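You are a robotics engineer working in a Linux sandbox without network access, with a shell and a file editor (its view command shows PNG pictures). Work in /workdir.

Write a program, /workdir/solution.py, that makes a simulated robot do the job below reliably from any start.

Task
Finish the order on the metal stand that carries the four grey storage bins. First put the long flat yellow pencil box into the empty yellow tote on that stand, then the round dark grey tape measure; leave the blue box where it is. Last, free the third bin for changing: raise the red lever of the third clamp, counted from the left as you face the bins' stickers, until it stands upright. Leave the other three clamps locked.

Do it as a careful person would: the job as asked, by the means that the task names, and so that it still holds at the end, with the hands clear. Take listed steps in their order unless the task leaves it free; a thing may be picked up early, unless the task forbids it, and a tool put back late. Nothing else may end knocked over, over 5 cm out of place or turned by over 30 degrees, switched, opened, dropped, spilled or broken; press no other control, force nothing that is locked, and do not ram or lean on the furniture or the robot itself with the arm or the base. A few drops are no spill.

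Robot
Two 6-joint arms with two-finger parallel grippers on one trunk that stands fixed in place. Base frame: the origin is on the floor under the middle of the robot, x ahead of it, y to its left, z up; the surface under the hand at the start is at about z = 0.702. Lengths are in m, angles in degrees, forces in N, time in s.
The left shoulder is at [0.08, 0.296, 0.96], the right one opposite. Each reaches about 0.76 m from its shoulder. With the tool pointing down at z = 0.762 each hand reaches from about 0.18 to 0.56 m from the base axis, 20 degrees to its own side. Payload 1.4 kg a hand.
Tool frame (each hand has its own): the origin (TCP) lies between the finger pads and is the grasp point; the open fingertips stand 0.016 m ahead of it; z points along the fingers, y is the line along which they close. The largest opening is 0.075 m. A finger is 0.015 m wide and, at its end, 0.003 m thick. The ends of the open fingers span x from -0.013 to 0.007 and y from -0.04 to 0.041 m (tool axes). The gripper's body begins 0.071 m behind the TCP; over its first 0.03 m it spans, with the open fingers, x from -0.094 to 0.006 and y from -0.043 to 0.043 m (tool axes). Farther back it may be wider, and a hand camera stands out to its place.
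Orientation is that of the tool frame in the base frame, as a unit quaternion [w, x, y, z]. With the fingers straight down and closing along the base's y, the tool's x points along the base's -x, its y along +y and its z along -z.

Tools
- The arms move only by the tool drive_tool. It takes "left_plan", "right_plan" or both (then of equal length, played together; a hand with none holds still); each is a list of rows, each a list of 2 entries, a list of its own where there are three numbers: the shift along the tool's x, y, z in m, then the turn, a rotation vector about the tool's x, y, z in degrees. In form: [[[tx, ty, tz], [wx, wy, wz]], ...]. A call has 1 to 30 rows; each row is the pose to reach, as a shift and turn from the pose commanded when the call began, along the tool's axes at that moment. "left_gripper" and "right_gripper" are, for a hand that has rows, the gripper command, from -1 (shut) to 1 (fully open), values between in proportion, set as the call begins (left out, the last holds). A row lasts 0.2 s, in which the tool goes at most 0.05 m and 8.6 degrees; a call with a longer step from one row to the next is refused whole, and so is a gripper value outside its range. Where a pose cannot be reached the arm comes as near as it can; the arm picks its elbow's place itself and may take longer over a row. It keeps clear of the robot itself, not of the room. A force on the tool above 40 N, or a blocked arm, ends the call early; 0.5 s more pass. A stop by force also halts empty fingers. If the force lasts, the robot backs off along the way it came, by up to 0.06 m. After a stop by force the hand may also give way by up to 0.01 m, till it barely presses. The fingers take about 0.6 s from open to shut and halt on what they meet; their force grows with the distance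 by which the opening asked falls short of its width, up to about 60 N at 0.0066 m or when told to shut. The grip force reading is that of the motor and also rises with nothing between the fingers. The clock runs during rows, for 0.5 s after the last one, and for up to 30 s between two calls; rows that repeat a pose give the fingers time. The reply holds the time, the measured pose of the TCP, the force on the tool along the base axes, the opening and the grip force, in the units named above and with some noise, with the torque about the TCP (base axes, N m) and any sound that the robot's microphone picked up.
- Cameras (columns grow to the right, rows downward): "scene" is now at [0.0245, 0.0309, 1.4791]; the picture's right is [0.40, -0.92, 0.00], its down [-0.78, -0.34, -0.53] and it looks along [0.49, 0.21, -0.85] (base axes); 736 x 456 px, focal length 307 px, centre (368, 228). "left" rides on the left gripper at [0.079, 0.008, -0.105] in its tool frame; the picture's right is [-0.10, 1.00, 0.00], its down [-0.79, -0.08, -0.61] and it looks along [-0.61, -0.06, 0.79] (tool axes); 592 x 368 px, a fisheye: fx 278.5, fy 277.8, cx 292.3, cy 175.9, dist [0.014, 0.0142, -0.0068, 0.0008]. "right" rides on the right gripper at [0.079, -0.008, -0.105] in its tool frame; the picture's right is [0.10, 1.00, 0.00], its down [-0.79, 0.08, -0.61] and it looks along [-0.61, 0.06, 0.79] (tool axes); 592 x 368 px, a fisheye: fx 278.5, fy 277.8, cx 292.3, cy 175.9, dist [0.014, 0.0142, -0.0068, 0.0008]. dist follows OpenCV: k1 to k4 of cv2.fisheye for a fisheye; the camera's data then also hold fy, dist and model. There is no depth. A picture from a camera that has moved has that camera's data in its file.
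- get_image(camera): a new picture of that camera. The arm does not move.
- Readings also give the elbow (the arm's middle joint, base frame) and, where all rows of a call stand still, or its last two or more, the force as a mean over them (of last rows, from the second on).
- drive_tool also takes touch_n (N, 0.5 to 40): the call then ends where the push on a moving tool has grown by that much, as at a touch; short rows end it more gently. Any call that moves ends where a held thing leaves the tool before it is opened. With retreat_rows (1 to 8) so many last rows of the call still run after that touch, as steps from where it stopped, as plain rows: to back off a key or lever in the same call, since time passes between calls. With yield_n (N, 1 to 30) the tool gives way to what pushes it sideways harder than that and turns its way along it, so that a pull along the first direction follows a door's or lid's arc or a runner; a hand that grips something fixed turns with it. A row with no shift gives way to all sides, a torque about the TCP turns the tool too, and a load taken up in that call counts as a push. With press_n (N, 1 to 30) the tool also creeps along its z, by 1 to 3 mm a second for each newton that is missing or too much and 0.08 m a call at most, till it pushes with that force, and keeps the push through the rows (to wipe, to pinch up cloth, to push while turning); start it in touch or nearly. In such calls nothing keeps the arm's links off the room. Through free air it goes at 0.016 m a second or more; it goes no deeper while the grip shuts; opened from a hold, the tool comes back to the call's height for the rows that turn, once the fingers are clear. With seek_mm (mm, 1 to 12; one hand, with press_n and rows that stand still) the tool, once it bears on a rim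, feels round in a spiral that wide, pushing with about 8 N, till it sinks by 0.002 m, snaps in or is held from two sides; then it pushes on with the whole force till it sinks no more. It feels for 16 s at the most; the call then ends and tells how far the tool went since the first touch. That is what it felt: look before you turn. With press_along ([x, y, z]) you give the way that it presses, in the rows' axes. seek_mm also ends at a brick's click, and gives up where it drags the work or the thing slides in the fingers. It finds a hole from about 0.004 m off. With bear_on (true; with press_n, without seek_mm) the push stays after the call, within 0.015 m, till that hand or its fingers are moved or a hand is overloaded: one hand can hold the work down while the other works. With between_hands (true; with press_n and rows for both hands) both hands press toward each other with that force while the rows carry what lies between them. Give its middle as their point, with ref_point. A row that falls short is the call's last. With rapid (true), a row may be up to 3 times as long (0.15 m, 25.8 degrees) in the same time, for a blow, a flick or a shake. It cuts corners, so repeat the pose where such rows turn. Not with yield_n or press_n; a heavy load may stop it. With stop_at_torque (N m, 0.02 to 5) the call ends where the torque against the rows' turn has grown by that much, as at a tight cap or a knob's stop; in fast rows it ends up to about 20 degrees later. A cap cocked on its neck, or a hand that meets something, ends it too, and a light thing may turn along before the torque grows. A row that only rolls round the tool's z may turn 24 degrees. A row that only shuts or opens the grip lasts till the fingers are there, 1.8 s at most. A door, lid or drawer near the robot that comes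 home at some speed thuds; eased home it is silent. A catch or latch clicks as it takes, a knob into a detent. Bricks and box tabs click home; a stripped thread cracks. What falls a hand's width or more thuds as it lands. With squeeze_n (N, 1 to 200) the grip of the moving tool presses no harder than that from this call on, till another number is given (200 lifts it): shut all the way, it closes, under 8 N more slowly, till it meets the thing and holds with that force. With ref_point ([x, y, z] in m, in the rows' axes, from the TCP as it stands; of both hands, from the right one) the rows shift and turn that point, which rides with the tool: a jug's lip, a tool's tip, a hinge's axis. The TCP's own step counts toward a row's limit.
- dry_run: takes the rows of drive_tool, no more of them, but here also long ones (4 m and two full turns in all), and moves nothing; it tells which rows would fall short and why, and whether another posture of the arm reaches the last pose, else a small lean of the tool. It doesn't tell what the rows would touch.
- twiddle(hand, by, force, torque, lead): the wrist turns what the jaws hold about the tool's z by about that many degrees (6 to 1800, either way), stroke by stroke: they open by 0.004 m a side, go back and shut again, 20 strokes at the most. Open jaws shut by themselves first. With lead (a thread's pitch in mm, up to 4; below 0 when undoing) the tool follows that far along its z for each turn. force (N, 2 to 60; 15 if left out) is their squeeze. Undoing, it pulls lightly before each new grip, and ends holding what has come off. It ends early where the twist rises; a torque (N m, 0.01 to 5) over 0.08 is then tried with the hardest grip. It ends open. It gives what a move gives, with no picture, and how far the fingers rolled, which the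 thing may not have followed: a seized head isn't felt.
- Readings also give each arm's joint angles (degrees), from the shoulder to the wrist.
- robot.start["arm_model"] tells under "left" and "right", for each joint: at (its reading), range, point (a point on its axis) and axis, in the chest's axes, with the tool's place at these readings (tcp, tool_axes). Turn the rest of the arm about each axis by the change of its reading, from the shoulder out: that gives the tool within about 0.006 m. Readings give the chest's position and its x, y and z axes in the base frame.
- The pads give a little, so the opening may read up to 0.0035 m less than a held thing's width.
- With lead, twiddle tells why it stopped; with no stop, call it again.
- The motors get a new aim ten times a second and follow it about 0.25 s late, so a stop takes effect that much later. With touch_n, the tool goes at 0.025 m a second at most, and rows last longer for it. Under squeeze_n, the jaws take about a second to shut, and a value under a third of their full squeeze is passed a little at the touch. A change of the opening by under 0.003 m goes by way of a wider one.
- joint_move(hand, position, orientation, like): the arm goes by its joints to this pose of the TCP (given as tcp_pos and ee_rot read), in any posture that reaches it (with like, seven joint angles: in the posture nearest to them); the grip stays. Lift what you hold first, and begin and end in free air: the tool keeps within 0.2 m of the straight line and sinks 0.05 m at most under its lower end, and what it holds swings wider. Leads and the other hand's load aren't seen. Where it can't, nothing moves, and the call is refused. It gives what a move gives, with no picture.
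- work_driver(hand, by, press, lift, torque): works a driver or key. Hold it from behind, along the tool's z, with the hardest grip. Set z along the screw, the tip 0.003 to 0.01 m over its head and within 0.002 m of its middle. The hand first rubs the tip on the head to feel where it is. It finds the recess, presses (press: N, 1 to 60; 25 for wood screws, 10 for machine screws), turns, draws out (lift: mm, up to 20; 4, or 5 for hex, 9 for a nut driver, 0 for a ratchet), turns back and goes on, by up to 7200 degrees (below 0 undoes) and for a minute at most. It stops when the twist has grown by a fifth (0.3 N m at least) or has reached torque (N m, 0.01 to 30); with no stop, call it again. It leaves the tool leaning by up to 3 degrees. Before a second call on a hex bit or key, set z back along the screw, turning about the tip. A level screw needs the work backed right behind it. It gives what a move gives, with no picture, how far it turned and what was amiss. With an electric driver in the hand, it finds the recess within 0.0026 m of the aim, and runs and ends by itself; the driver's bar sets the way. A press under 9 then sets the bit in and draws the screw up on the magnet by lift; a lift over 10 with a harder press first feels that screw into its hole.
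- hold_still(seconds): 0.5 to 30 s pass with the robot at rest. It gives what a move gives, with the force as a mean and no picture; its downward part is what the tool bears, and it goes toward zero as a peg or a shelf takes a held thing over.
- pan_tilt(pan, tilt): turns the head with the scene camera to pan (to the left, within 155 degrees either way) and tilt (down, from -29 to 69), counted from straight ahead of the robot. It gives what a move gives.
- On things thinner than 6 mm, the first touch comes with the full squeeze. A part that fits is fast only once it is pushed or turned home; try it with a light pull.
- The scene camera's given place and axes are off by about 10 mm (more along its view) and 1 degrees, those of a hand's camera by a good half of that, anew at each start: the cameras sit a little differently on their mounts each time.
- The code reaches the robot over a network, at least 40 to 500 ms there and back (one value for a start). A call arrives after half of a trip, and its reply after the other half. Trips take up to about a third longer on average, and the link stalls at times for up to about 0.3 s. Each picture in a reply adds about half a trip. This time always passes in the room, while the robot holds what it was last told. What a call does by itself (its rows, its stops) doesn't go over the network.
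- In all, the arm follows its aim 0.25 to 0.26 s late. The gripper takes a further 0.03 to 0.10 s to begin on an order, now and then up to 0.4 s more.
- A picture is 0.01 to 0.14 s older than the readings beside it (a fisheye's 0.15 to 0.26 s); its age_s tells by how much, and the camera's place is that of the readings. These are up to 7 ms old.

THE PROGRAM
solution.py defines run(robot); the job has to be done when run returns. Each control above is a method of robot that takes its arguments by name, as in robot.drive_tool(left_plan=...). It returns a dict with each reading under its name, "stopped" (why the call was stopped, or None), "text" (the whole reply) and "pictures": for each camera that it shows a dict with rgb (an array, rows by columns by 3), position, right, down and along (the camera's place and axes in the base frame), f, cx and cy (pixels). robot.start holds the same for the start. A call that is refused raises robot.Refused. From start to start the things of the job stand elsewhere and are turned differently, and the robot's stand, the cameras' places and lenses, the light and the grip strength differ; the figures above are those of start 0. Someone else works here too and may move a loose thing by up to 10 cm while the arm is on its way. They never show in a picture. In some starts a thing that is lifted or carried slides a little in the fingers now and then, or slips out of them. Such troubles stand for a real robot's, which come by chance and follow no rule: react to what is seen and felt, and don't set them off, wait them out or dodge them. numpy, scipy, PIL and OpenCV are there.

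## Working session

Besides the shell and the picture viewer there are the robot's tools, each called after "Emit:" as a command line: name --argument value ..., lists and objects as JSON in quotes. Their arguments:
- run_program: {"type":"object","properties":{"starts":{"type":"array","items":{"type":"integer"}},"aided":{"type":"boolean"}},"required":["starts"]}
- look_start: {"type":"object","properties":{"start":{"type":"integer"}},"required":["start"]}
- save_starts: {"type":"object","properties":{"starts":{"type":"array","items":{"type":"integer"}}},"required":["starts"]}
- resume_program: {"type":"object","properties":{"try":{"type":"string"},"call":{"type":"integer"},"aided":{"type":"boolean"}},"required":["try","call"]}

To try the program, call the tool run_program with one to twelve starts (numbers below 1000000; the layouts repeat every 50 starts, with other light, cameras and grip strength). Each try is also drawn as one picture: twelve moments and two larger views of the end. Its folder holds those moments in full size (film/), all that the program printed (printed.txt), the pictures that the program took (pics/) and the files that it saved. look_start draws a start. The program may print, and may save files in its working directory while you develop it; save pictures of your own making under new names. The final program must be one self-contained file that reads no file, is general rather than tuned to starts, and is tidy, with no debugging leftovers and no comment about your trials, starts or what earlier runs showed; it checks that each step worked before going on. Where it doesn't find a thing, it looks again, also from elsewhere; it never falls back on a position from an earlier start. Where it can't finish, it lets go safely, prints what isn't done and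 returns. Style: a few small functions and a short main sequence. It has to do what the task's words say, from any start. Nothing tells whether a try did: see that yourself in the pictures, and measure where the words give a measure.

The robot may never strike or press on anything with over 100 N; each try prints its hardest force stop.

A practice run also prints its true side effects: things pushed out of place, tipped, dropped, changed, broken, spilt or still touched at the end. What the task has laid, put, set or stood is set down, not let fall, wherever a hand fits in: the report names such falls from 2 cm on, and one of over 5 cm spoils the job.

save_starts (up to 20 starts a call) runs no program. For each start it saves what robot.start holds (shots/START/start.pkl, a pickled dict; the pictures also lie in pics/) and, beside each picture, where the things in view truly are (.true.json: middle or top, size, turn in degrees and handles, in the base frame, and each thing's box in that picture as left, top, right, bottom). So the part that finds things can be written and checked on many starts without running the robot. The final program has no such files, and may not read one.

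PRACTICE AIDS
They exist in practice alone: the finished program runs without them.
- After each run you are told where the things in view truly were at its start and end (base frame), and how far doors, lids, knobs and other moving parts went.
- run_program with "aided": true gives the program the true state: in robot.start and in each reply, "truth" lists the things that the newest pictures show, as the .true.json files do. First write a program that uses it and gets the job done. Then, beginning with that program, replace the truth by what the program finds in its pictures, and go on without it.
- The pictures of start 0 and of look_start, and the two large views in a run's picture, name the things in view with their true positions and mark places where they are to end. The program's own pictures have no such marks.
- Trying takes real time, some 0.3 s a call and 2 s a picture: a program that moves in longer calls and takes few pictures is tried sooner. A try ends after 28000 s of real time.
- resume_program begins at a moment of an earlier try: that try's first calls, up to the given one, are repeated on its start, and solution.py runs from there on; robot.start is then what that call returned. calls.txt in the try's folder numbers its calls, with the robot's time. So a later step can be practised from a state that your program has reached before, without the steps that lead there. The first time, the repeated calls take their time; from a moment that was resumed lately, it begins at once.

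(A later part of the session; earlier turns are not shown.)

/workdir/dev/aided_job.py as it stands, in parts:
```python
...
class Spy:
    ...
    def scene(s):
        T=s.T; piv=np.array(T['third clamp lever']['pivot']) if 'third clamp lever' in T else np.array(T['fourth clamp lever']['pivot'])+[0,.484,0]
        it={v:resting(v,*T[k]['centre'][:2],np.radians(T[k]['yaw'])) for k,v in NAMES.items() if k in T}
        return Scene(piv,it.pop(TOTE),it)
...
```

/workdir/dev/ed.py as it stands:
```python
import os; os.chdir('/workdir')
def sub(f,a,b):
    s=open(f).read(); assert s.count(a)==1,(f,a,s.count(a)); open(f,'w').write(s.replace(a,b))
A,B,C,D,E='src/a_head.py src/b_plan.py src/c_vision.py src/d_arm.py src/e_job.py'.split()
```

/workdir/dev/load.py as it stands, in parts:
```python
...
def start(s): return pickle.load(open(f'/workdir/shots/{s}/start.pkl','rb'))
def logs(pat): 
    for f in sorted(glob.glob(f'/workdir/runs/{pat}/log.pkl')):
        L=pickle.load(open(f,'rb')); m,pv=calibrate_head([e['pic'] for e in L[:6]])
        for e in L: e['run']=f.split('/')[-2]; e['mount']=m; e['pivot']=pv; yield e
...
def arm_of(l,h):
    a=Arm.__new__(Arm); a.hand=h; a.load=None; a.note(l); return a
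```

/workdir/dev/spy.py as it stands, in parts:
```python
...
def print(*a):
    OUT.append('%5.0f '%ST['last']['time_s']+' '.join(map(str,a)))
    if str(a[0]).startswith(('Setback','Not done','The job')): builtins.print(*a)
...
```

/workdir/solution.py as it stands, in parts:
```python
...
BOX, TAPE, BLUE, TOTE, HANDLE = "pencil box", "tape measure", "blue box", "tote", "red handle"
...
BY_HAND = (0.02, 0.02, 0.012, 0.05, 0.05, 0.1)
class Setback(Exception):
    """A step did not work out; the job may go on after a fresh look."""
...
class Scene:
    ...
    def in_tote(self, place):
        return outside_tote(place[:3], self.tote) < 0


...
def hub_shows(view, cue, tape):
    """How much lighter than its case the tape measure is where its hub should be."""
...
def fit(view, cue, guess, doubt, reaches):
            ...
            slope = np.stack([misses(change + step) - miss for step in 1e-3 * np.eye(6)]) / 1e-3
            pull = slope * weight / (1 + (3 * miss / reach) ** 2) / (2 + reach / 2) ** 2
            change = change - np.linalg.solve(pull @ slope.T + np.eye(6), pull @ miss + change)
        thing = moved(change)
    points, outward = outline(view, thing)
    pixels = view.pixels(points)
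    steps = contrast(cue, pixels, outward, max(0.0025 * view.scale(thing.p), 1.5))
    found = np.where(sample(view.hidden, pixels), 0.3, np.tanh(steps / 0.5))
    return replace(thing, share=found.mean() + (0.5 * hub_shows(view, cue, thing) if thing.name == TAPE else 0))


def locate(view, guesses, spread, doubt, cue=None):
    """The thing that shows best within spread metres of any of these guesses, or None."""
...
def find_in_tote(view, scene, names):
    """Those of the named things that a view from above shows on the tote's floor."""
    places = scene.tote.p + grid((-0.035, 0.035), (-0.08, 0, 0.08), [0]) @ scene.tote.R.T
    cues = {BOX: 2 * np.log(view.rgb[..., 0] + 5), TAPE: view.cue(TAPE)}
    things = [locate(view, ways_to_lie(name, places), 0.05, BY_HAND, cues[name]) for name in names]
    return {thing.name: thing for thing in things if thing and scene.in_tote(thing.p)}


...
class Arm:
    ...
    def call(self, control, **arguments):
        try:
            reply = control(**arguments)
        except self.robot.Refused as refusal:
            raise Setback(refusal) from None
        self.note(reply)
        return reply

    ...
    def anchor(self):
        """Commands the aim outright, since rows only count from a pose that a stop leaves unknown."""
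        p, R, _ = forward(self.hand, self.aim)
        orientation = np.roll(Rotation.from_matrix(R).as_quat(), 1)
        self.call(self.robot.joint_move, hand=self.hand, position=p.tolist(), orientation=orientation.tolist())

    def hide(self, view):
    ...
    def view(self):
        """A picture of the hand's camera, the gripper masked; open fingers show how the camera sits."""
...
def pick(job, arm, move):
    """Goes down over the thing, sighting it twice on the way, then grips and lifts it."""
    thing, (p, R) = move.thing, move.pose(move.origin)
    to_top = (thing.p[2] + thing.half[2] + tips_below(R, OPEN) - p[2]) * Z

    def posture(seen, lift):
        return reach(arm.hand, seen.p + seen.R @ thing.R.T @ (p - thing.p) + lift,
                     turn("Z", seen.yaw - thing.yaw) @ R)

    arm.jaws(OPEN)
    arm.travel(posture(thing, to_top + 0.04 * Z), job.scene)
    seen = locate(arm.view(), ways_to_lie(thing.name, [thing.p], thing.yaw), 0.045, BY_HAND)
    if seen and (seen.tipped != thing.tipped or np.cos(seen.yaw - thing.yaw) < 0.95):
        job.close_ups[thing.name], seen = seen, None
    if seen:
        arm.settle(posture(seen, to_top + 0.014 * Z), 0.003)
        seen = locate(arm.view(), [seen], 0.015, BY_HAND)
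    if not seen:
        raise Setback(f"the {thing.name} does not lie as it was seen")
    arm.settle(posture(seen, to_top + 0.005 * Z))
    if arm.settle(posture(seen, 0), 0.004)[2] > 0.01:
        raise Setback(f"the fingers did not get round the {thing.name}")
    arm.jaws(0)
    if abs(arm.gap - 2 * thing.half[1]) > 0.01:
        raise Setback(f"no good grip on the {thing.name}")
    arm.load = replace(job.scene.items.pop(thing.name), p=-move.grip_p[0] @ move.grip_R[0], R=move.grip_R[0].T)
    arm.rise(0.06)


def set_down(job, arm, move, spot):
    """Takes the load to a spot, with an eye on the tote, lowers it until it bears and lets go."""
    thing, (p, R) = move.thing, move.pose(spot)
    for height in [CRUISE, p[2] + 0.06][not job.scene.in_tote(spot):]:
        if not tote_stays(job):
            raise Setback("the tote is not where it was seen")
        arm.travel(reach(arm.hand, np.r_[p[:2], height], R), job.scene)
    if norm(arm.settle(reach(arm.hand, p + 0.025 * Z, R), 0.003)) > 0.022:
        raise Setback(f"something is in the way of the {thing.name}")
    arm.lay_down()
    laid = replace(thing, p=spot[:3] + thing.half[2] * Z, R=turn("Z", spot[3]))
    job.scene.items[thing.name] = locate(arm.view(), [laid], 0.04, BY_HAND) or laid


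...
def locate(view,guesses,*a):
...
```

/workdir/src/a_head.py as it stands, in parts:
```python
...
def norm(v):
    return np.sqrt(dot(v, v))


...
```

View /tmp/v.png

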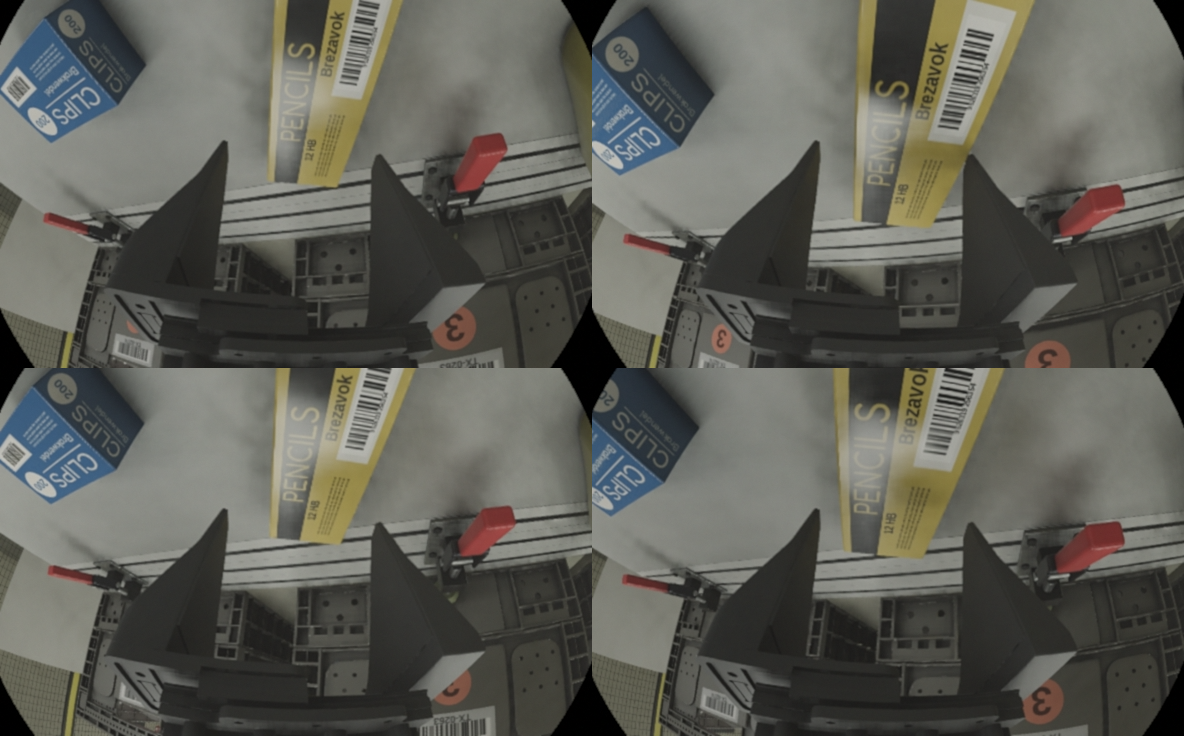

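```bash
cd /workdir && cat > /tmp/a.py <<'E'
exec(open('/workdir/dev/load.py').read())
L=list(logs('017_start26'))
for i in (14,15,17,18):
    l=L[i]['last']; print(i,l['right_tcp_pos'],l['right_joint angles'],l['right_ft_force'],l['right_moment'],np.degrees(arm_of(l,'right').q), L[i]['pivot'])
print([ (j['range']) for j in start(0)['arm_model']['right']['joints']] if 'joints' in start(0)['arm_model']['right'] else start(0)['arm_model']['right'])
import collections
rows=[]
for e in logs('01[567]*'):
    l=e['last']
    for h in ('left','right'):
        if e['cam']==h: rows.append((l[h+'_joint angles'][3],norm(np.array(l[h+'_ft_force']))))
rows=np.array(rows)
for a,b in ((20,28),(28,32),(32,36),(36,42),(42,50),(50,70),(70,170)):
    m=(rows[:,0]>=a)&(rows[:,0]<b)
    if m.any(): print(a,b,m.sum(),np.percentile(rows[m,1],[50,90,100]))
E
python3 /tmp/a.py; grep -h "   force" runs/01[67]*/out.txt | head -30
```

```text
14 [0.6106, -0.2238, 0.7913] [8.9, 67.6, 0.0, 42.6, 51.3, 101.4, 32.3] [-10.0, -1.6, 0.1] [0.02, -0.09, 0.03] [  8.875  67.419  42.944  51.133 -11.343  32.32 ] [ 0.75  -0.123  0.73 ]
15 [0.6268, -0.2209, 0.7624] [9.0, 75.7, 0.0, 33.1, 51.8, 101.7, 31.9] [-14.8, -3.0, 1.1] [0.06, -0.1, 0.06] [  9.024  75.788  32.99   51.82  -11.628  31.872] [ 0.75  -0.123  0.73 ]
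17 [0.6061, -0.2267, 0.7895] [10.0, 59.0, 0.0, 61.1, 36.2, 105.7, 32.1] [-13.0, -3.5, 0.6] [-0.02, -0.04, -0.02] [  9.987  59.039  61.072  36.281 -15.693  32.066] [ 0.75  -0.123  0.73 ]
18 [0.6249, -0.2207, 0.7671] [10.2, 66.4, 0.0, 52.0, 37.5, 105.6, 31.8] [-10.8, -1.7, 1.0] [0.02, -0.08, 0.01] [ 10.207  66.472  51.841  37.655 -15.498  31.895] [ 0.75  -0.123  0.73 ]
{'at': [-0.23, 26.78, 0.0, 93.28, 59.87, 90.46, -0.27], 'range': [[-148.0, 173.0], [-88.0, 118.0], [0.0, 0.0], [2.0, 175.0], [-88.0, 88.0], [2.0, 178.0], [-118.0, 118.0]], 'point': [[0.06, -0.3, -0.0409], [0.08, -0.3001, 0.0], [0.08, -0.3001, 0.0], [0.199, -0.3005, 0.2357], [0.4411, -0.3015, 0.1649], [0.4806, -0.3017, 0.0909], [0.4412, -0.3018, 0.0556]], 'axis': [[0.0, 0.0, 1.0], [0.004, 1.0, 0.0], [0.0, 0.0, 0.0], [0.004, 1.0, 0.0], [0.004, 1.0, 0.0], [-1.0, 0.004, -0.0011], [0.0011, -0.008, -1.0]], 'slides': [False, False, False, False, False, False, False], 'tcp': [0.3973, -0.3029, -0.0755], 'tool_axes': [[-1.0, -0.0007, -0.0011], [-0.0007, 1.0, -0.008], [0.0011, -0.008, -1.0]]}
20 28 9 [ 9.64  11.666 13.468]
28 32 37 [ 6.113 12.158 13.339]
32 36 27 [ 6.801 14.62  16.264]
36 42 36 [ 7.466 14.382 14.966]
42 50 47 [ 6.391 12.897 14.853]
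50 70 93 [ 4.042 10.275 15.002]
70 170 144 [ 2.911  6.758 12.044]
```

```bash
cd /workdir && grep -H "NONE" runs/01[3456]*/out.txt | head -40; awk 'length>110{print FILENAME": "FNR": "length}' src/*.py; python3 -m pyflakes --version; cat src/[a-e]_*.py > /tmp/s.py; python3 - <<'E'
import re,ast
s=open('/tmp/s.py').read()
t=ast.parse(s)
names=[]
for n in t.body:
    if isinstance(n,(ast.FunctionDef,ast.ClassDef)): 
        names.append(n.name)
        if isinstance(n,ast.ClassDef): names+=[m.name for m in n.body if isinstance(m,ast.FunctionDef)]
    elif isinstance(n,ast.Assign):
        names+=[x.id for tg in n.targets for x in ast.walk(tg) if isinstance(x,ast.Name)]
print([n for n in names if len(re.findall(r'\b'+n+r'\b',s))<2])
E
```

```text
runs/013_start10/out.txt:  234   #32 l tape 0.33 NONE
runs/013_start10/out.txt:  245   #35 s penc 0.08 NONE
runs/013_start10/out.txt:  259   #37 r tote 0.42 NONE
runs/013_start10/out.txt:  259   #37 r penc 0.33 NONE
runs/013_start10/out.txt:  259   #37 r tape 0.40 NONE
runs/013_start10/out.txt:  277   #39 l penc 0.27 NONE
runs/013_start10/out.txt:  277   #39 l tape 0.16 NONE
runs/013_start11/out.txt:  287   #34 s penc 0.09 NONE
runs/013_start11/out.txt:  312   #37 l tote 0.29 NONE
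runs/013_start11/out.txt:  312   #37 l penc 0.18 NONE
runs/013_start9/out.txt:  197   #28 s penc 0.07 NONE
runs/013_start9/out.txt:  211   #30 r tape 0.27 NONE
runs/013_start9/out.txt:  219   #31 l tote 0.36 NONE
runs/013_start9/out.txt:  219   #31 l penc 0.26 NONE
runs/013_start9/out.txt:  229   #32 l penc 0.34 NONE
runs/013_start9/out.txt:  229   #32 l tape 0.24 NONE
runs/016_start17/out.txt:  266   #35 l penc 0.45 NONE
src/c_vision.py: 157: 112
src/d_arm.py: 119: 111
src/e_job.py: 129: 111
['run']
python3.13: No module named pyflakes
```

```bash
cd /workdir && cat > /tmp/e.py <<'E'
exec(open('/workdir/dev/ed.py').read())
sub(C,'''    return replace(thing, share=found.mean() + (0.5 * hub_shows(view, cue, thing) if thing.name == TAPE else 0))
''','''    hub = hub_shows(view, cue, thing) if thing.name == TAPE else 0
    return replace(thing, share=found.mean() + 0.5 * hub)
''')
sub(C,'''    return {thing.name: thing for thing in things if thing and scene.in_tote(thing.p)}''',
'''    return {thing.name: thing for thing in things if thing and thing.share > 0.47 and scene.in_tote(thing.p)}''')
sub(D,'''        orientation = np.roll(Rotation.from_matrix(R).as_quat(), 1)
        self.call(self.robot.joint_move, hand=self.hand, position=p.tolist(), orientation=orientation.tolist())
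''','''        orientation = np.roll(Rotation.from_matrix(R).as_quat(), 1).tolist()
        self.call(self.robot.joint_move, hand=self.hand, position=p.tolist(), orientation=orientation)
''')
sub(E,'''    arm.load = replace(job.scene.items.pop(thing.name), p=-move.grip_p[0] @ move.grip_R[0], R=move.grip_R[0].T)
''','''    del job.scene.items[thing.name]
    arm.load = replace(thing, p=-move.grip_p[0] @ move.grip_R[0], R=move.grip_R[0].T)
''')
sub(E,'''    job.scene.items[thing.name] = locate(arm.view(), [laid], 0.04, BY_HAND) or laid
''','''    seen = locate(arm.view(), [laid], 0.04, BY_HAND)
    if not seen:
        raise Setback(f"the {thing.name} does not show where it was set down")
    job.scene.items[thing.name] = seen
''')
E
python3 /tmp/e.py && cat src/[a-e]_*.py > solution.py && python3 -c "import solution" && grep -n "truth\|open(\|pickle" solution.py; wc solution.py
```

```text
 1207  7002 54384 solution.py
```

Emit:
run_program --starts '[30,31,32,33,34,35,36,37,38,39]'

```text
start 30: the program ran to its end; ended at 262 s after 160 calls; force stops 0; side effects: none; picture: runs/018_start30/film.png
truly, at the start (base frame, m): pencil box middle [0.544, -0.195, 0.714], turned 163.0 degrees; spare tote middle [0.609, 0.27, 0.822], turned 161.0 degrees; tape measure middle [0.5, -0.084, 0.735], turned 12.0 degrees; third clamp lever middle [0.69, -0.022, 0.743], turned to -0.0 degrees (shut 0.0, open 100.0); stationery box middle [0.479, -0.32, 0.724], turned -90.0 degrees; fourth clamp lever middle [0.69, -0.506, 0.743], turned to -0.0 degrees (shut 0.0, open 100.0)
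truly, at the end (base frame, m): pencil box middle [0.611, 0.287, 0.718], turned -141.0 degrees; spare tote middle [0.609, 0.27, 0.822], turned 161.0 degrees; tape measure middle [0.612, 0.372, 0.739], turned 68.0 degrees; third clamp lever middle [0.773, -0.022, 0.787], turned to 99.2 degrees (shut 0.0, open 100.0)
truly, parts that move: third clamp lever turns from 0 (shut) to 100 (open) degrees: -0 at the start, -0 to 99.2 on the way, 99.2 at the end; fourth clamp lever turns from 0 (shut) to 100 (open) degrees: -0 at the start, -0 to -0 on the way, -0 at the end; third clamp plunger slides from -1 (shut) to 24 (open) mm: 0.4 at the start, 0.4 to 21.7 on the way, 21.7 at the end; third clamp tip slides from 0 (shut) to 5 (open) mm: 2 at the start, -0 to 2 on the way, -0 at the end; second clamp plunger slides from -1 (shut) to 24 (open) mm: 0.4 at the start, 0.4 to 0.4 on the way, 0.4 at the end; second clamp tip slides from 0 (shut) to 5 (open) mm: 2 at the start, 2 to 2 on the way, 2 at the end; fourth clamp plunger slides from -1 (shut) to 24 (open) mm: 0.4 at the start, 0.4 to 0.4 on the way, 0.4 at the end; fourth clamp tip slides from 0 (shut) to 5 (open) mm: 2 at the start, 2 to 2 on the way, 2 at the end
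The job is done.

start 31: the program ran to its end; ended at 299 s after 187 calls; force stops 0; side effects: none; picture: runs/018_start31/film.png
truly, at the start (base frame, m): pencil box middle [0.437, -0.193, 0.714], turned -50.0 degrees; spare tote middle [0.522, 0.168, 0.822], turned -13.0 degrees; tape measure middle [0.601, -0.115, 0.735], turned 28.0 degrees; third clamp lever middle [0.69, -0.022, 0.743], turned to -0.0 degrees (shut 0.0, open 100.0); stationery box middle [0.52, -0.353, 0.724], turned -90.0 degrees; fourth clamp lever middle [0.69, -0.506, 0.743], turned to -0.0 degrees (shut 0.0, open 100.0)
truly, at the end (base frame, m): pencil box middle [0.524, 0.157, 0.718], turned -86.0 degrees; spare tote middle [0.522, 0.168, 0.822], turned -13.0 degrees; tape measure middle [0.458, 0.106, 0.739], turned -115.0 degrees; third clamp lever middle [0.773, -0.022, 0.787], turned to 99.2 degrees (shut 0.0, open 100.0)
truly, parts that move: third clamp lever turns from 0 (shut) to 100 (open) degrees: -0 at the start, -0 to 99.2 on the way, 99.2 at the end; fourth clamp lever turns from 0 (shut) to 100 (open) degrees: -0 at the start, -0 to -0 on the way, -0 at the end; third clamp tip slides from 0 (shut) to 5 (open) mm: 2 at the start, -0 to 2.1 on the way, -0 at the end; third clamp plunger slides from -1 (shut) to 24 (open) mm: 0.4 at the start, 0.3 to 21.8 on the way, 21.8 at the end; second clamp tip slides from 0 (shut) to 5 (open) mm: 2 at the start, 2 to 2 on the way, 2 at the end; fourth clamp plunger slides from -1 (shut) to 24 (open) mm: 0.4 at the start, 0.4 to 0.4 on the way, 0.4 at the end; fourth clamp tip slides from 0 (shut) to 5 (open) mm: 2 at the start, 2 to 2 on the way, 2 at the end
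Setback: the tape measure slipped out of the fingers
Setback: the tape measure slipped out of the fingers
Setback: the tape measure slipped out of the fingers
The job is done.

start 32: the program ran to its end; ended at 172 s after 113 calls; force stops 0; side effects: none; picture: runs/018_start32/film.png
truly, at the start (base frame, m): pencil box middle [0.485, -0.278, 0.714], turned 2.0 degrees; spare tote middle [0.502, 0.142, 0.822], turned 116.0 degrees; tape measure middle [0.418, -0.186, 0.735], turned 141.0 degrees; third clamp lever middle [0.64, -0.072, 0.743], turned to -0.0 degrees (shut 0.0, open 100.0); stationery box middle [0.47, -0.409, 0.724], turned -90.0 degrees; second clamp lever middle [0.64, 0.404, 0.743], turned to -0.0 degrees (shut 0.0, open 100.0); fourth clamp lever middle [0.64, -0.556, 0.743], turned to -0.0 degrees (shut 0.0, open 100.0); third clamp plunger middle [0.747, -0.072, 0.73], slid to 0.0004 (shut -0.001, open 0.024)
truly, at the end (base frame, m): pencil box middle [0.434, 0.102, 0.718], turned -66.0 degrees; spare tote middle [0.502, 0.142, 0.822], turned 116.0 degrees; tape measure middle [0.544, 0.167, 0.739], turned -165.0 degrees; third clamp lever middle [0.723, -0.072, 0.787], turned to 99.2 degrees (shut 0.0, open 100.0)
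truly, parts that move: third clamp lever turns from 0 (shut) to 100 (open) degrees: -0 at the start, -0 to 99.2 on the way, 99.2 at the end; second clamp lever turns from 0 (shut) to 100 (open) degrees: -0 at the start, -0 to -0 on the way, -0 at the end; fourth clamp lever turns from 0 (shut) to 100 (open) degrees: -0 at the start, -0 to -0 on the way, -0 at the end; third clamp plunger slides from -1 (shut) to 24 (open) mm: 0.4 at the start, 0.4 to 21.8 on the way, 21.8 at the end; third clamp tip slides from 0 (shut) to 5 (open) mm: 2 at the start, -0 to 2.1 on the way, -0 at the end; fourth clamp plunger slides from -1 (shut) to 24 (open) mm: 0.4 at the start, 0.4 to 0.4 on the way, 0.4 at the end; fourth clamp tip slides from 0 (shut) to 5 (open) mm: 2 at the start, 2 to 2 on the way, 2 at the end
The job is done.

start 33: the program ran to its end; ended at 211 s after 115 calls; force stops 0; side effects: none; picture: runs/018_start33/film.png
truly, at the start (base frame, m): pencil box middle [0.455, -0.167, 0.714], turned -47.0 degrees; spare tote middle [0.488, 0.163, 0.822], turned 96.0 degrees; tape measure middle [0.493, -0.03, 0.735], turned 34.0 degrees; third clamp lever middle [0.64, -0.022, 0.743], turned to -0.0 degrees (shut 0.0, open 100.0); stationery box middle [0.545, -0.32, 0.724], turned -90.0 degrees; fourth clamp lever middle [0.64, -0.506, 0.743], turned to -0.0 degrees (shut 0.0, open 100.0)
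truly, at the end (base frame, m): pencil box middle [0.497, 0.18, 0.718], turned -7.0 degrees; spare tote middle [0.49, 0.16, 0.822], turned 96.0 degrees; tape measure middle [0.417, 0.109, 0.739], turned -127.0 degrees; third clamp lever middle [0.723, -0.022, 0.788], turned to 99.1 degrees (shut 0.0, open 100.0)
truly, parts that move: third clamp lever turns from 0 (shut) to 100 (open) degrees: -0 at the start, -0 to 99.1 on the way, 99.1 at the end; fourth clamp lever turns from 0 (shut) to 100 (open) degrees: -0 at the start, -0 to -0 on the way, -0 at the end; second clamp lever turns from 0 (shut) to 100 (open) degrees: -0 at the start, -0 to -0 on the way, -0 at the end; second clamp plunger slides from -1 (shut) to 24 (open) mm: 0.4 at the start, 0.4 to 0.4 on the way, 0.4 at the end; second clamp tip slides from 0 (shut) to 5 (open) mm: 2 at the start, 2 to 2 on the way, 2 at the end; third clamp plunger slides from -1 (shut) to 24 (open) mm: 0.4 at the start, 0.4 to 21.7 on the way, 21.7 at the end; third clamp tip slides from 0 (shut) to 5 (open) mm: 2 at the start, -0 to 2.1 on the way, -0 at the end; fourth clamp plunger slides from -1 (shut) to 24 (open) mm: 0.4 at the start, 0.4 to 0.4 on the way, 0.4 at the end
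The job is done.

start 34: the program ran to its end; ended at 255 s after 140 calls; force stops 0; side effects: none; picture: runs/018_start34/film.png
truly, at the start (base frame, m): pencil box middle [0.423, -0.204, 0.714], turned -171.0 degrees; spare tote middle [0.581, 0.099, 0.822], turned 177.0 degrees; tape measure middle [0.379, -0.116, 0.735], turned 155.0 degrees; third clamp lever middle [0.64, -0.122, 0.743], turned to -0.0 degrees (shut 0.0, open 100.0); stationery box middle [0.47, -0.357, 0.724], turned -90.0 degrees; second clamp lever middle [0.64, 0.354, 0.743], turned to -0.0 degrees (shut 0.0, open 100.0); fourth clamp lever middle [0.64, -0.606, 0.743], turned to -0.0 degrees (shut 0.0, open 100.0); third clamp plunger middle [0.747, -0.122, 0.73], slid to 0.0004 (shut -0.001, open 0.024)
truly, at the end (base frame, m): pencil box middle [0.594, 0.094, 0.718], turned -120.0 degrees; spare tote middle [0.581, 0.099, 0.822], turned 177.0 degrees; tape measure middle [0.551, 0.146, 0.739], turned -91.0 degrees; third clamp lever middle [0.723, -0.122, 0.788], turned to 99.1 degrees (shut 0.0, open 100.0)
truly, parts that move: third clamp lever turns from 0 (shut) to 100 (open) degrees: -0 at the start, -0 to 99.1 on the way, 99.1 at the end; second clamp lever turns from 0 (shut) to 100 (open) degrees: -0 at the start, -0 to -0 on the way, -0 at the end; fourth clamp lever turns from 0 (shut) to 100 (open) degrees: -0 at the start, -0 to -0 on the way, -0 at the end; third clamp plunger slides from -1 (shut) to 24 (open) mm: 0.4 at the start, 0.3 to 21.7 on the way, 21.7 at the end; third clamp tip slides from 0 (shut) to 5 (open) mm: 2 at the start, -0 to 2.1 on the way, -0 at the end
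Setback: the pencil box slipped out of the fingers
The job is done.

start 35: the program ran to its end; ended at 807 s after 443 calls; force stops 0; side effects: none; picture: runs/018_start35/film.png
truly, at the start (base frame, m): pencil box middle [0.599, -0.062, 0.714], turned 179.0 degrees; spare tote middle [0.617, 0.15, 0.822], turned 96.0 degrees; tape measure middle [0.488, -0.138, 0.735], turned 167.0 degrees; third clamp lever middle [0.69, -0.022, 0.743], turned to -0.0 degrees (shut 0.0, open 100.0); stationery box middle [0.52, -0.267, 0.724], turned -90.0 degrees; fourth clamp lever middle [0.69, -0.506, 0.743], turned to -0.0 degrees (shut 0.0, open 100.0)
truly, at the end (base frame, m): pencil box middle [0.635, 0.16, 0.718], turned 170.0 degrees; spare tote middle [0.617, 0.15, 0.822], turned 96.0 degrees; tape measure middle [0.519, 0.098, 0.739], turned -116.0 degrees; third clamp lever middle [0.773, -0.022, 0.788], turned to 99.1 degrees (shut 0.0, open 100.0)
truly, parts that move: third clamp lever turns from 0 (shut) to 100 (open) degrees: -0 at the start, -0 to 99.1 on the way, 99.1 at the end; fourth clamp lever turns from 0 (shut) to 100 (open) degrees: -0 at the start, -0 to -0 on the way, -0 at the end; third clamp plunger slides from -1 (shut) to 24 (open) mm: 0.4 at the start, 0.4 to 21.7 on the way, 21.7 at the end; third clamp tip slides from 0 (shut) to 5 (open) mm: 2 at the start, -0 to 2.1 on the way, -0 at the end; fourth clamp plunger slides from -1 (shut) to 24 (open) mm: 0.4 at the start, 0.4 to 0.4 on the way, 0.4 at the end; second clamp lever turns from 0 (shut) to 100 (open) degrees: -0 at the start, -0 to -0 on the way, -0 at the end; second clamp plunger slides from -1 (shut) to 24 (open) mm: 0.4 at the start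, 0.4 to 0.4 on the way, 0.4 at the end; second clamp tip slides from 0 (shut) to 5 (open) mm: 2 at the start, 2 to 2 on the way, 2 at the end
Setback: the fingers did not get round the tape measure
Setback: the fingers did not get round the tape measure
Setback: the fingers did not get round the tape measure
Setback: the fingers did not get round the tape measure
Setback: the fingers did not get round the tape measure
The job is done.

start 36: the program ran to its end; ended at 268 s after 186 calls; force stops 0; side effects: none; picture: runs/018_start36/film.png
truly, at the start (base frame, m): pencil box middle [0.538, -0.145, 0.714], turned 170.0 degrees; spare tote middle [0.56, 0.177, 0.822], turned 81.0 degrees; tape measure middle [0.488, -0.026, 0.735], turned -108.0 degrees; third clamp lever middle [0.69, -0.022, 0.743], turned to -0.0 degrees (shut 0.0, open 100.0); stationery box middle [0.52, -0.274, 0.724], turned -90.0 degrees; second clamp lever middle [0.69, 0.454, 0.743], turned to -0.0 degrees (shut 0.0, open 100.0); fourth clamp lever middle [0.69, -0.506, 0.743], turned to -0.0 degrees (shut 0.0, open 100.0)
truly, at the end (base frame, m): pencil box middle [0.579, 0.157, 0.718], turned -178.0 degrees; spare tote middle [0.56, 0.177, 0.822], turned 81.0 degrees; tape measure middle [0.486, 0.224, 0.739], turned -43.0 degrees; third clamp lever middle [0.773, -0.022, 0.787], turned to 99.2 degrees (shut 0.0, open 100.0)
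truly, parts that move: third clamp lever turns from 0 (shut) to 100 (open) degrees: -0 at the start, -0 to 99.2 on the way, 99.2 at the end; second clamp lever turns from 0 (shut) to 100 (open) degrees: -0 at the start, -0 to -0 on the way, -0 at the end; fourth clamp lever turns from 0 (shut) to 100 (open) degrees: -0 at the start, -0 to -0 on the way, -0 at the end; third clamp plunger slides from -1 (shut) to 24 (open) mm: 0.4 at the start, 0.3 to 21.7 on the way, 21.7 at the end; third clamp tip slides from 0 (shut) to 5 (open) mm: 2 at the start, -0 to 2.1 on the way, -0 at the end; fourth clamp plunger slides from -1 (shut) to 24 (open) mm: 0.4 at the start, 0.4 to 0.4 on the way, 0.4 at the end; second clamp plunger slides from -1 (shut) to 24 (open) mm: 0.4 at the start, 0.4 to 0.4 on the way, 0.4 at the end; second clamp tip slides from 0 (shut) to 5 (open) mm: 2 at the start, 2 to 2 on the way, 2 at the end
The job is done.

start 37: the program ran to its end; ended at 201 s after 125 calls; force stops 0; side effects: none; picture: runs/018_start37/film.png
truly, at the start (base frame, m): pencil box middle [0.549, -0.258, 0.714], turned -7.0 degrees; spare tote middle [0.486, 0.161, 0.822], turned 99.0 degrees; tape measure middle [0.414, -0.073, 0.735], turned 164.0 degrees; third clamp lever middle [0.64, -0.122, 0.743], turned to -0.0 degrees (shut 0.0, open 100.0); stationery box middle [0.407, -0.42, 0.724], turned -90.0 degrees; second clamp lever middle [0.64, 0.354, 0.743], turned to -0.0 degrees (shut 0.0, open 100.0); second clamp plunger middle [0.747, 0.354, 0.73], slid to 0.0004 (shut -0.001, open 0.024); second clamp tip middle [0.791, 0.354, 0.73], slid to 0.002 (shut 0.0, open 0.005); fourth clamp lever middle [0.64, -0.606, 0.743], turned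 to -0.0 degrees (shut 0.0, open 100.0); third clamp plunger middle [0.747, -0.122, 0.73], slid to 0.0004 (shut -0.001, open 0.024)
truly, at the end (base frame, m): pencil box middle [0.484, 0.164, 0.718], turned 39.0 degrees; spare tote middle [0.486, 0.161, 0.822], turned 99.0 degrees; tape measure middle [0.569, 0.143, 0.739], turned -171.0 degrees; third clamp lever middle [0.723, -0.122, 0.787], turned to 99.3 degrees (shut 0.0, open 100.0); stationery box middle [0.407, -0.42, 0.724], turned -90.0 degrees
truly, parts that move: third clamp lever turns from 0 (shut) to 100 (open) degrees: -0 at the start, -0 to 99.4 on the way, 99.3 at the end; second clamp lever turns from 0 (shut) to 100 (open) degrees: -0 at the start, -0 to -0 on the way, -0 at the end; second clamp plunger slides from -1 (shut) to 24 (open) mm: 0.4 at the start, 0.4 to 0.4 on the way, 0.4 at the end; second clamp tip slides from 0 (shut) to 5 (open) mm: 2 at the start, 2 to 2 on the way, 2 at the end; fourth clamp lever turns from 0 (shut) to 100 (open) degrees: -0 at the start, -0 to -0 on the way, -0 at the end; third clamp plunger slides from -1 (shut) to 24 (open) mm: 0.4 at the start, 0.4 to 21.9 on the way, 21.8 at the end; third clamp tip slides from 0 (shut) to 5 (open) mm: 2 at the start, -0 to 2 on the way, -0 at the end; fourth clamp plunger slides from -1 (shut) to 24 (open) mm: 0.4 at the start, 0.4 to 0.4 on the way, 0.4 at the end
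Setback: the tape measure does not show where it was set down
The job is done.

start 38: the program ran to its end; ended at 370 s after 226 calls; force stops 0; side effects: none; picture: runs/018_start38/film.png
truly, at the start (base frame, m): pencil box middle [0.573, -0.133, 0.714], turned 93.0 degrees; spare tote middle [0.52, 0.254, 0.822], turned -90.0 degrees; tape measure middle [0.529, 0.065, 0.735], turned -63.0 degrees; third clamp lever middle [0.64, -0.072, 0.743], turned to -0.0 degrees (shut 0.0, open 100.0); stationery box middle [0.47, -0.276, 0.724], turned -90.0 degrees; fourth clamp lever middle [0.64, -0.556, 0.743], turned to -0.0 degrees (shut 0.0, open 100.0); third clamp plunger middle [0.747, -0.072, 0.73], slid to 0.0004 (shut -0.001, open 0.024)
truly, at the end (base frame, m): pencil box middle [0.532, 0.234, 0.718], turned 14.0 degrees; spare tote middle [0.52, 0.254, 0.822], turned -90.0 degrees; tape measure middle [0.446, 0.294, 0.739], turned -33.0 degrees; third clamp lever middle [0.723, -0.072, 0.787], turned to 99.3 degrees (shut 0.0, open 100.0)
truly, parts that move: third clamp lever turns from 0 (shut) to 100 (open) degrees: -0 at the start, -0 to 99.3 on the way, 99.3 at the end; fourth clamp lever turns from 0 (shut) to 100 (open) degrees: -0 at the start, -0 to -0 on the way, -0 at the end; third clamp plunger slides from -1 (shut) to 24 (open) mm: 0.4 at the start, 0.3 to 21.8 on the way, 21.8 at the end; third clamp tip slides from 0 (shut) to 5 (open) mm: 2 at the start, -0 to 2.1 on the way, -0 at the end; fourth clamp plunger slides from -1 (shut) to 24 (open) mm: 0.4 at the start, 0.4 to 0.4 on the way, 0.4 at the end; fourth clamp tip slides from 0 (shut) to 5 (open) mm: 2 at the start, 2 to 2 on the way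, 2 at the end
Setback: the fingers did not get round the tape measure
Setback: stopped in row 4 (right hand): the arm was blocked (hand on something outside); the commanded pose is now the measured one
The job is done.

start 39: the program ran to its end; ended at 264 s after 174 calls; force stops 0; side effects: none; picture: runs/018_start39/film.png
truly, at the start (base frame, m): pencil box middle [0.612, -0.129, 0.714], turned -179.0 degrees; spare tote middle [0.536, 0.311, 0.822], turned -171.0 degrees; tape measure middle [0.463, 0.009, 0.735], turned 90.0 degrees; third clamp lever middle [0.69, -0.072, 0.743], turned to -0.0 degrees (shut 0.0, open 100.0); stationery box middle [0.52, -0.297, 0.724], turned -90.0 degrees; second clamp tip middle [0.841, 0.404, 0.73], slid to 0.002 (shut 0.0, open 0.005); fourth clamp lever middle [0.69, -0.556, 0.743], turned to -0.0 degrees (shut 0.0, open 100.0)
truly, at the end (base frame, m): pencil box middle [0.517, 0.285, 0.718], turned 117.0 degrees; spare tote middle [0.536, 0.311, 0.822], turned -171.0 degrees; tape measure middle [0.575, 0.373, 0.739], turned 71.0 degrees; third clamp lever middle [0.773, -0.072, 0.787], turned to 99.2 degrees (shut 0.0, open 100.0)
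truly, parts that move: third clamp lever turns from 0 (shut) to 100 (open) degrees: -0 at the start, -0 to 99.2 on the way, 99.2 at the end; second clamp tip slides from 0 (shut) to 5 (open) mm: 2 at the start, 2 to 2 on the way, 2 at the end; fourth clamp lever turns from 0 (shut) to 100 (open) degrees: -0 at the start, -0 to -0 on the way, -0 at the end; third clamp plunger slides from -1 (shut) to 24 (open) mm: 0.4 at the start, 0.3 to 21.7 on the way, 21.7 at the end; third clamp tip slides from 0 (shut) to 5 (open) mm: 2 at the start, -0 to 2.1 on the way, -0 at the end
The job is done.
```

View /workdir/runs/018_start35/film.png

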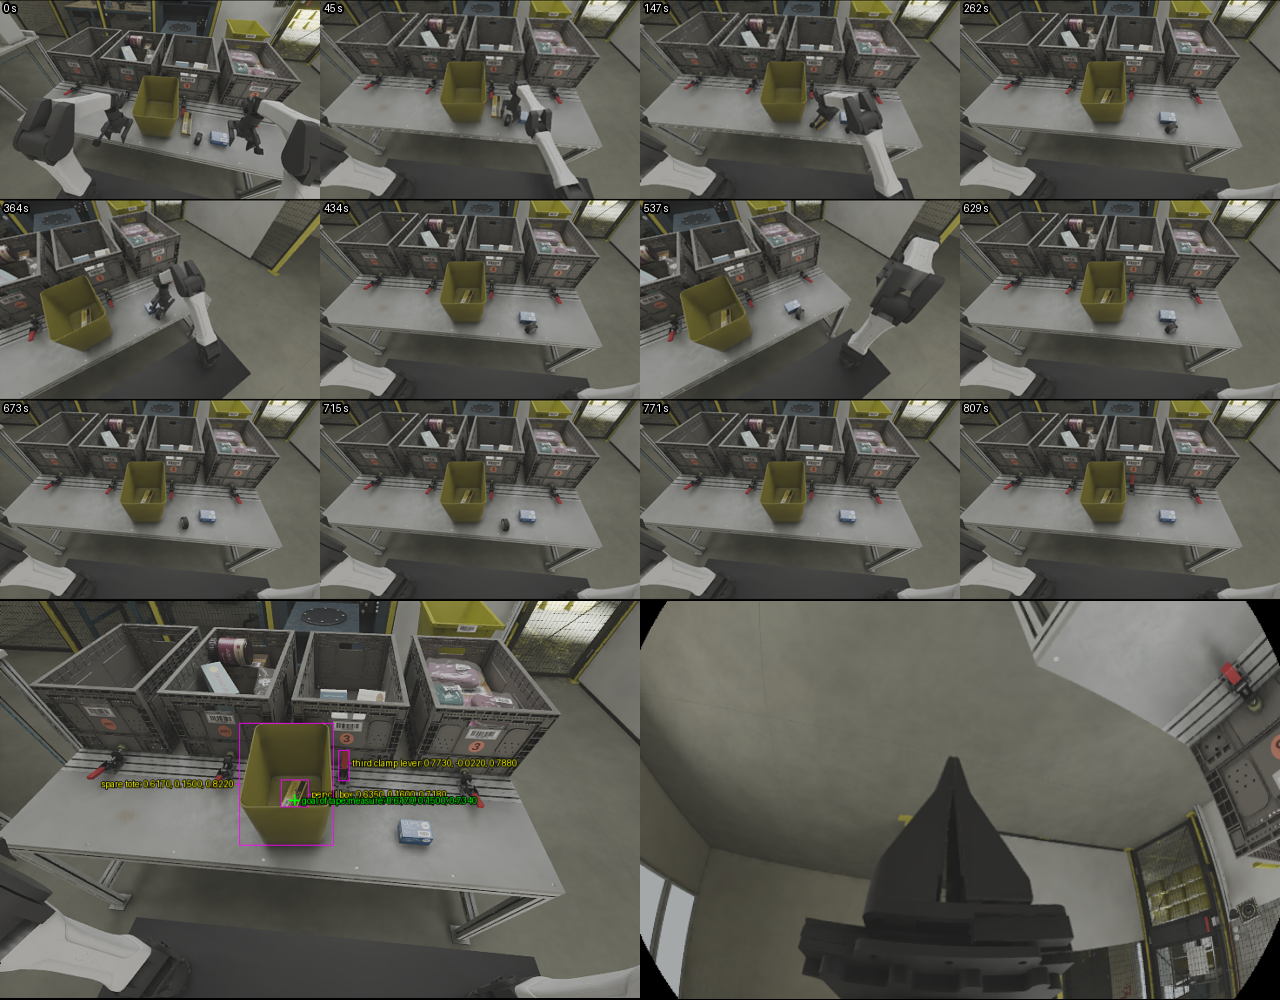

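View /workdir/runs/018_start38/film.png

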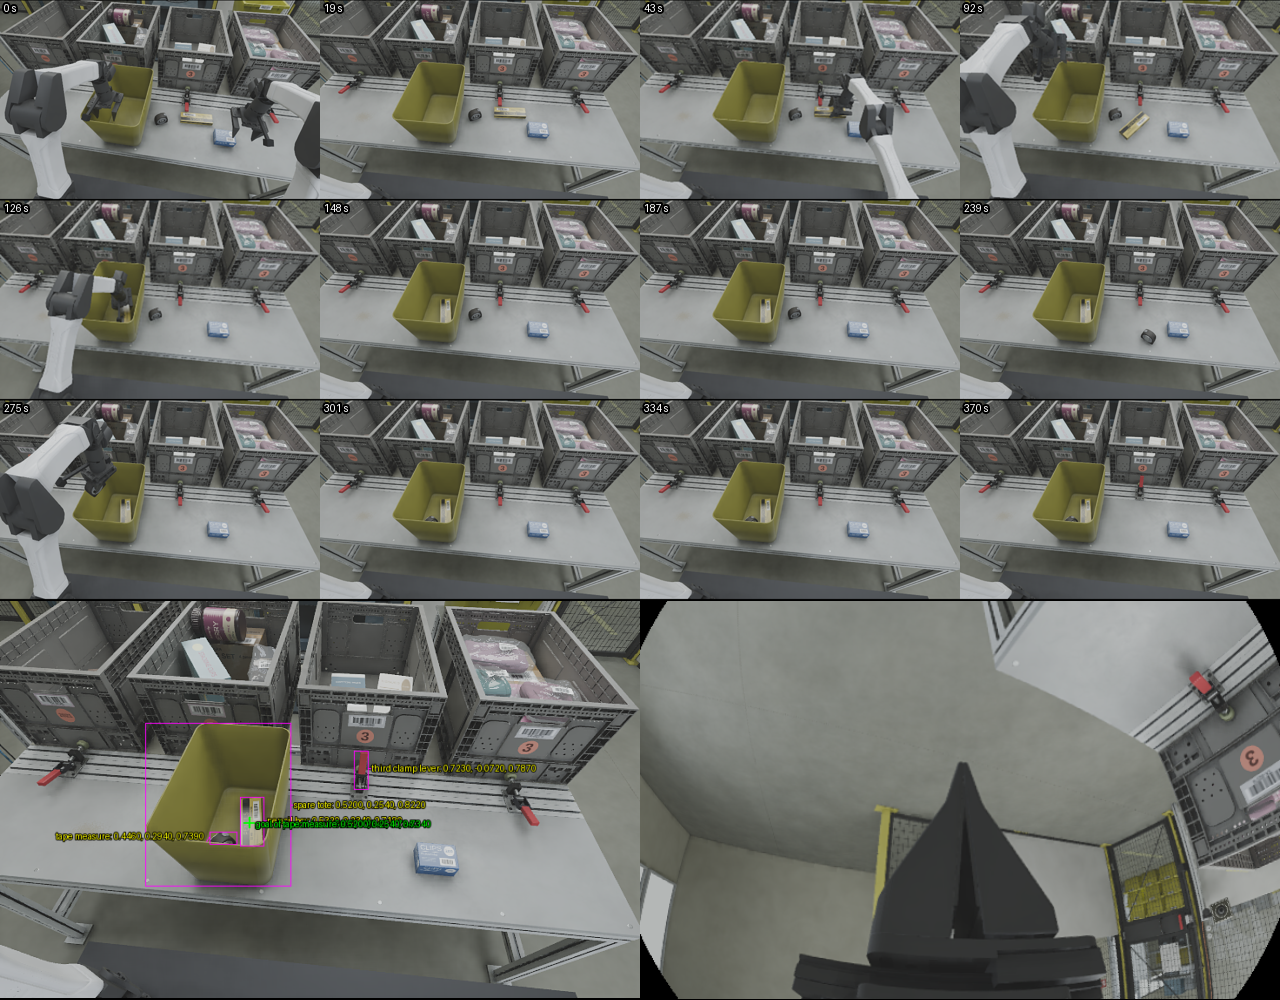

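```bash
cd /workdir && cp solution.py dev/solution_018.py && cat src/[a-e]_*.py dev/spy.py > solution.py
```

```text
(no output)
```

Emit:
run_program --starts '[35,37,38]' --aided true

```text
start 35: the program ran to its end; ended at 618 s after 329 calls; force stops 0; side effects: none; picture: runs/019_start35/film.png
truly, at the start (base frame, m): pencil box middle [0.599, -0.062, 0.714], turned 179.0 degrees; spare tote middle [0.617, 0.15, 0.822], turned 96.0 degrees; tape measure middle [0.488, -0.138, 0.735], turned 167.0 degrees; third clamp lever middle [0.69, -0.022, 0.743], turned to -0.0 degrees (shut 0.0, open 100.0); stationery box middle [0.52, -0.267, 0.724], turned -90.0 degrees; fourth clamp lever middle [0.69, -0.506, 0.743], turned to -0.0 degrees (shut 0.0, open 100.0)
truly, at the end (base frame, m): pencil box middle [0.633, 0.157, 0.718], turned 169.0 degrees; spare tote middle [0.617, 0.15, 0.822], turned 96.0 degrees; tape measure middle [0.523, 0.095, 0.739], turned -116.0 degrees; third clamp lever middle [0.773, -0.022, 0.788], turned to 99.1 degrees (shut 0.0, open 100.0)
truly, parts that move: third clamp lever turns from 0 (shut) to 100 (open) degrees: -0 at the start, -0 to 99.1 on the way, 99.1 at the end; fourth clamp lever turns from 0 (shut) to 100 (open) degrees: -0 at the start, -0 to -0 on the way, -0 at the end; third clamp tip slides from 0 (shut) to 5 (open) mm: 2 at the start, -0 to 2.1 on the way, -0 at the end; fourth clamp plunger slides from -1 (shut) to 24 (open) mm: 0.4 at the start, 0.4 to 0.4 on the way, 0.4 at the end; second clamp lever turns from 0 (shut) to 100 (open) degrees: -0 at the start, -0 to -0 on the way, -0 at the end; second clamp plunger slides from -1 (shut) to 24 (open) mm: 0.4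 at the start, 0.4 to 0.4 on the way, 0.4 at the end; second clamp tip slides from 0 (shut) to 5 (open) mm: 2 at the start, 2 to 2 on the way, 2 at the end; third clamp plunger slides from -1 (shut) to 24 (open) mm: 0.4 at the start, 0.4 to 21.7 on the way, 21.7 at the end
Setback: the fingers did not get round the tape measure
Setback: the fingers did not get round the tape measure
The job is done.

start 37: the program ran to its end; ended at 198 s after 119 calls; force stops 0; side effects: none; picture: runs/019_start37/film.png
truly, at the start (base frame, m): pencil box middle [0.549, -0.258, 0.714], turned -7.0 degrees; spare tote middle [0.486, 0.161, 0.822], turned 99.0 degrees; tape measure middle [0.414, -0.073, 0.735], turned 164.0 degrees; third clamp lever middle [0.64, -0.122, 0.743], turned to -0.0 degrees (shut 0.0, open 100.0); stationery box middle [0.407, -0.42, 0.724], turned -90.0 degrees; second clamp lever middle [0.64, 0.354, 0.743], turned to -0.0 degrees (shut 0.0, open 100.0); second clamp plunger middle [0.747, 0.354, 0.73], slid to 0.0004 (shut -0.001, open 0.024); second clamp tip middle [0.791, 0.354, 0.73], slid to 0.002 (shut 0.0, open 0.005); fourth clamp lever middle [0.64, -0.606, 0.743], turned to -0.0 degrees (shut 0.0, open 100.0); third clamp plunger middle [0.747, -0.122, 0.73], slid to 0.0004 (shut -0.001, open 0.024)
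truly, at the end (base frame, m): pencil box middle [0.482, 0.162, 0.718], turned 39.0 degrees; spare tote middle [0.486, 0.161, 0.822], turned 99.0 degrees; tape measure middle [0.558, 0.143, 0.739], turned -171.0 degrees; third clamp lever middle [0.723, -0.122, 0.787], turned to 99.3 degrees (shut 0.0, open 100.0); stationery box middle [0.407, -0.42, 0.724], turned -90.0 degrees
truly, parts that move: third clamp lever turns from 0 (shut) to 100 (open) degrees: -0 at the start, -0 to 99.8 on the way, 99.3 at the end; second clamp lever turns from 0 (shut) to 100 (open) degrees: -0 at the start, -0 to -0 on the way, -0 at the end; second clamp plunger slides from -1 (shut) to 24 (open) mm: 0.4 at the start, 0.4 to 0.4 on the way, 0.4 at the end; second clamp tip slides from 0 (shut) to 5 (open) mm: 2 at the start, 2 to 2 on the way, 2 at the end; fourth clamp lever turns from 0 (shut) to 100 (open) degrees: -0 at the start, -0 to -0 on the way, -0 at the end; third clamp plunger slides from -1 (shut) to 24 (open) mm: 0.4 at the start, 0.4 to 22.1 on the way, 21.8 at the end; third clamp tip slides from 0 (shut) to 5 (open) mm: 2 at the start, 0 to 2 on the way, -0 at the end; fourth clamp plunger slides from -1 (shut) to 24 (open) mm: 0.4 at the start, 0.4 to 0.4 on the way, 0.4 at the end
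Setback: the tape measure does not show where it was set down
The job is done.

start 38: the program ran to its end; ended at 335 s after 209 calls; force stops 0; side effects: none; picture: runs/019_start38/film.png
truly, at the start (base frame, m): pencil box middle [0.573, -0.133, 0.714], turned 93.0 degrees; spare tote middle [0.52, 0.254, 0.822], turned -90.0 degrees; tape measure middle [0.529, 0.065, 0.735], turned -63.0 degrees; third clamp lever middle [0.64, -0.072, 0.743], turned to -0.0 degrees (shut 0.0, open 100.0); stationery box middle [0.47, -0.276, 0.724], turned -90.0 degrees; fourth clamp lever middle [0.64, -0.556, 0.743], turned to -0.0 degrees (shut 0.0, open 100.0); third clamp plunger middle [0.747, -0.072, 0.73], slid to 0.0004 (shut -0.001, open 0.024)
truly, at the end (base frame, m): pencil box middle [0.53, 0.235, 0.718], turned 14.0 degrees; spare tote middle [0.52, 0.254, 0.822], turned -90.0 degrees; tape measure middle [0.452, 0.295, 0.739], turned -33.0 degrees; third clamp lever middle [0.723, -0.072, 0.788], turned to 99.1 degrees (shut 0.0, open 100.0)
truly, parts that move: third clamp lever turns from 0 (shut) to 100 (open) degrees: -0 at the start, -0 to 99.1 on the way, 99.1 at the end; fourth clamp lever turns from 0 (shut) to 100 (open) degrees: -0 at the start, -0 to -0 on the way, -0 at the end; third clamp plunger slides from -1 (shut) to 24 (open) mm: 0.4 at the start, 0.3 to 21.7 on the way, 21.7 at the end; third clamp tip slides from 0 (shut) to 5 (open) mm: 2 at the start, -0 to 2.1 on the way, -0 at the end; fourth clamp plunger slides from -1 (shut) to 24 (open) mm: 0.4 at the start, 0.4 to 0.4 on the way, 0.4 at the end; fourth clamp tip slides from 0 (shut) to 5 (open) mm: 2 at the start, 2 to 2 on the way,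 2 at the end
Setback: the fingers did not get round the tape measure
The job is done.
```

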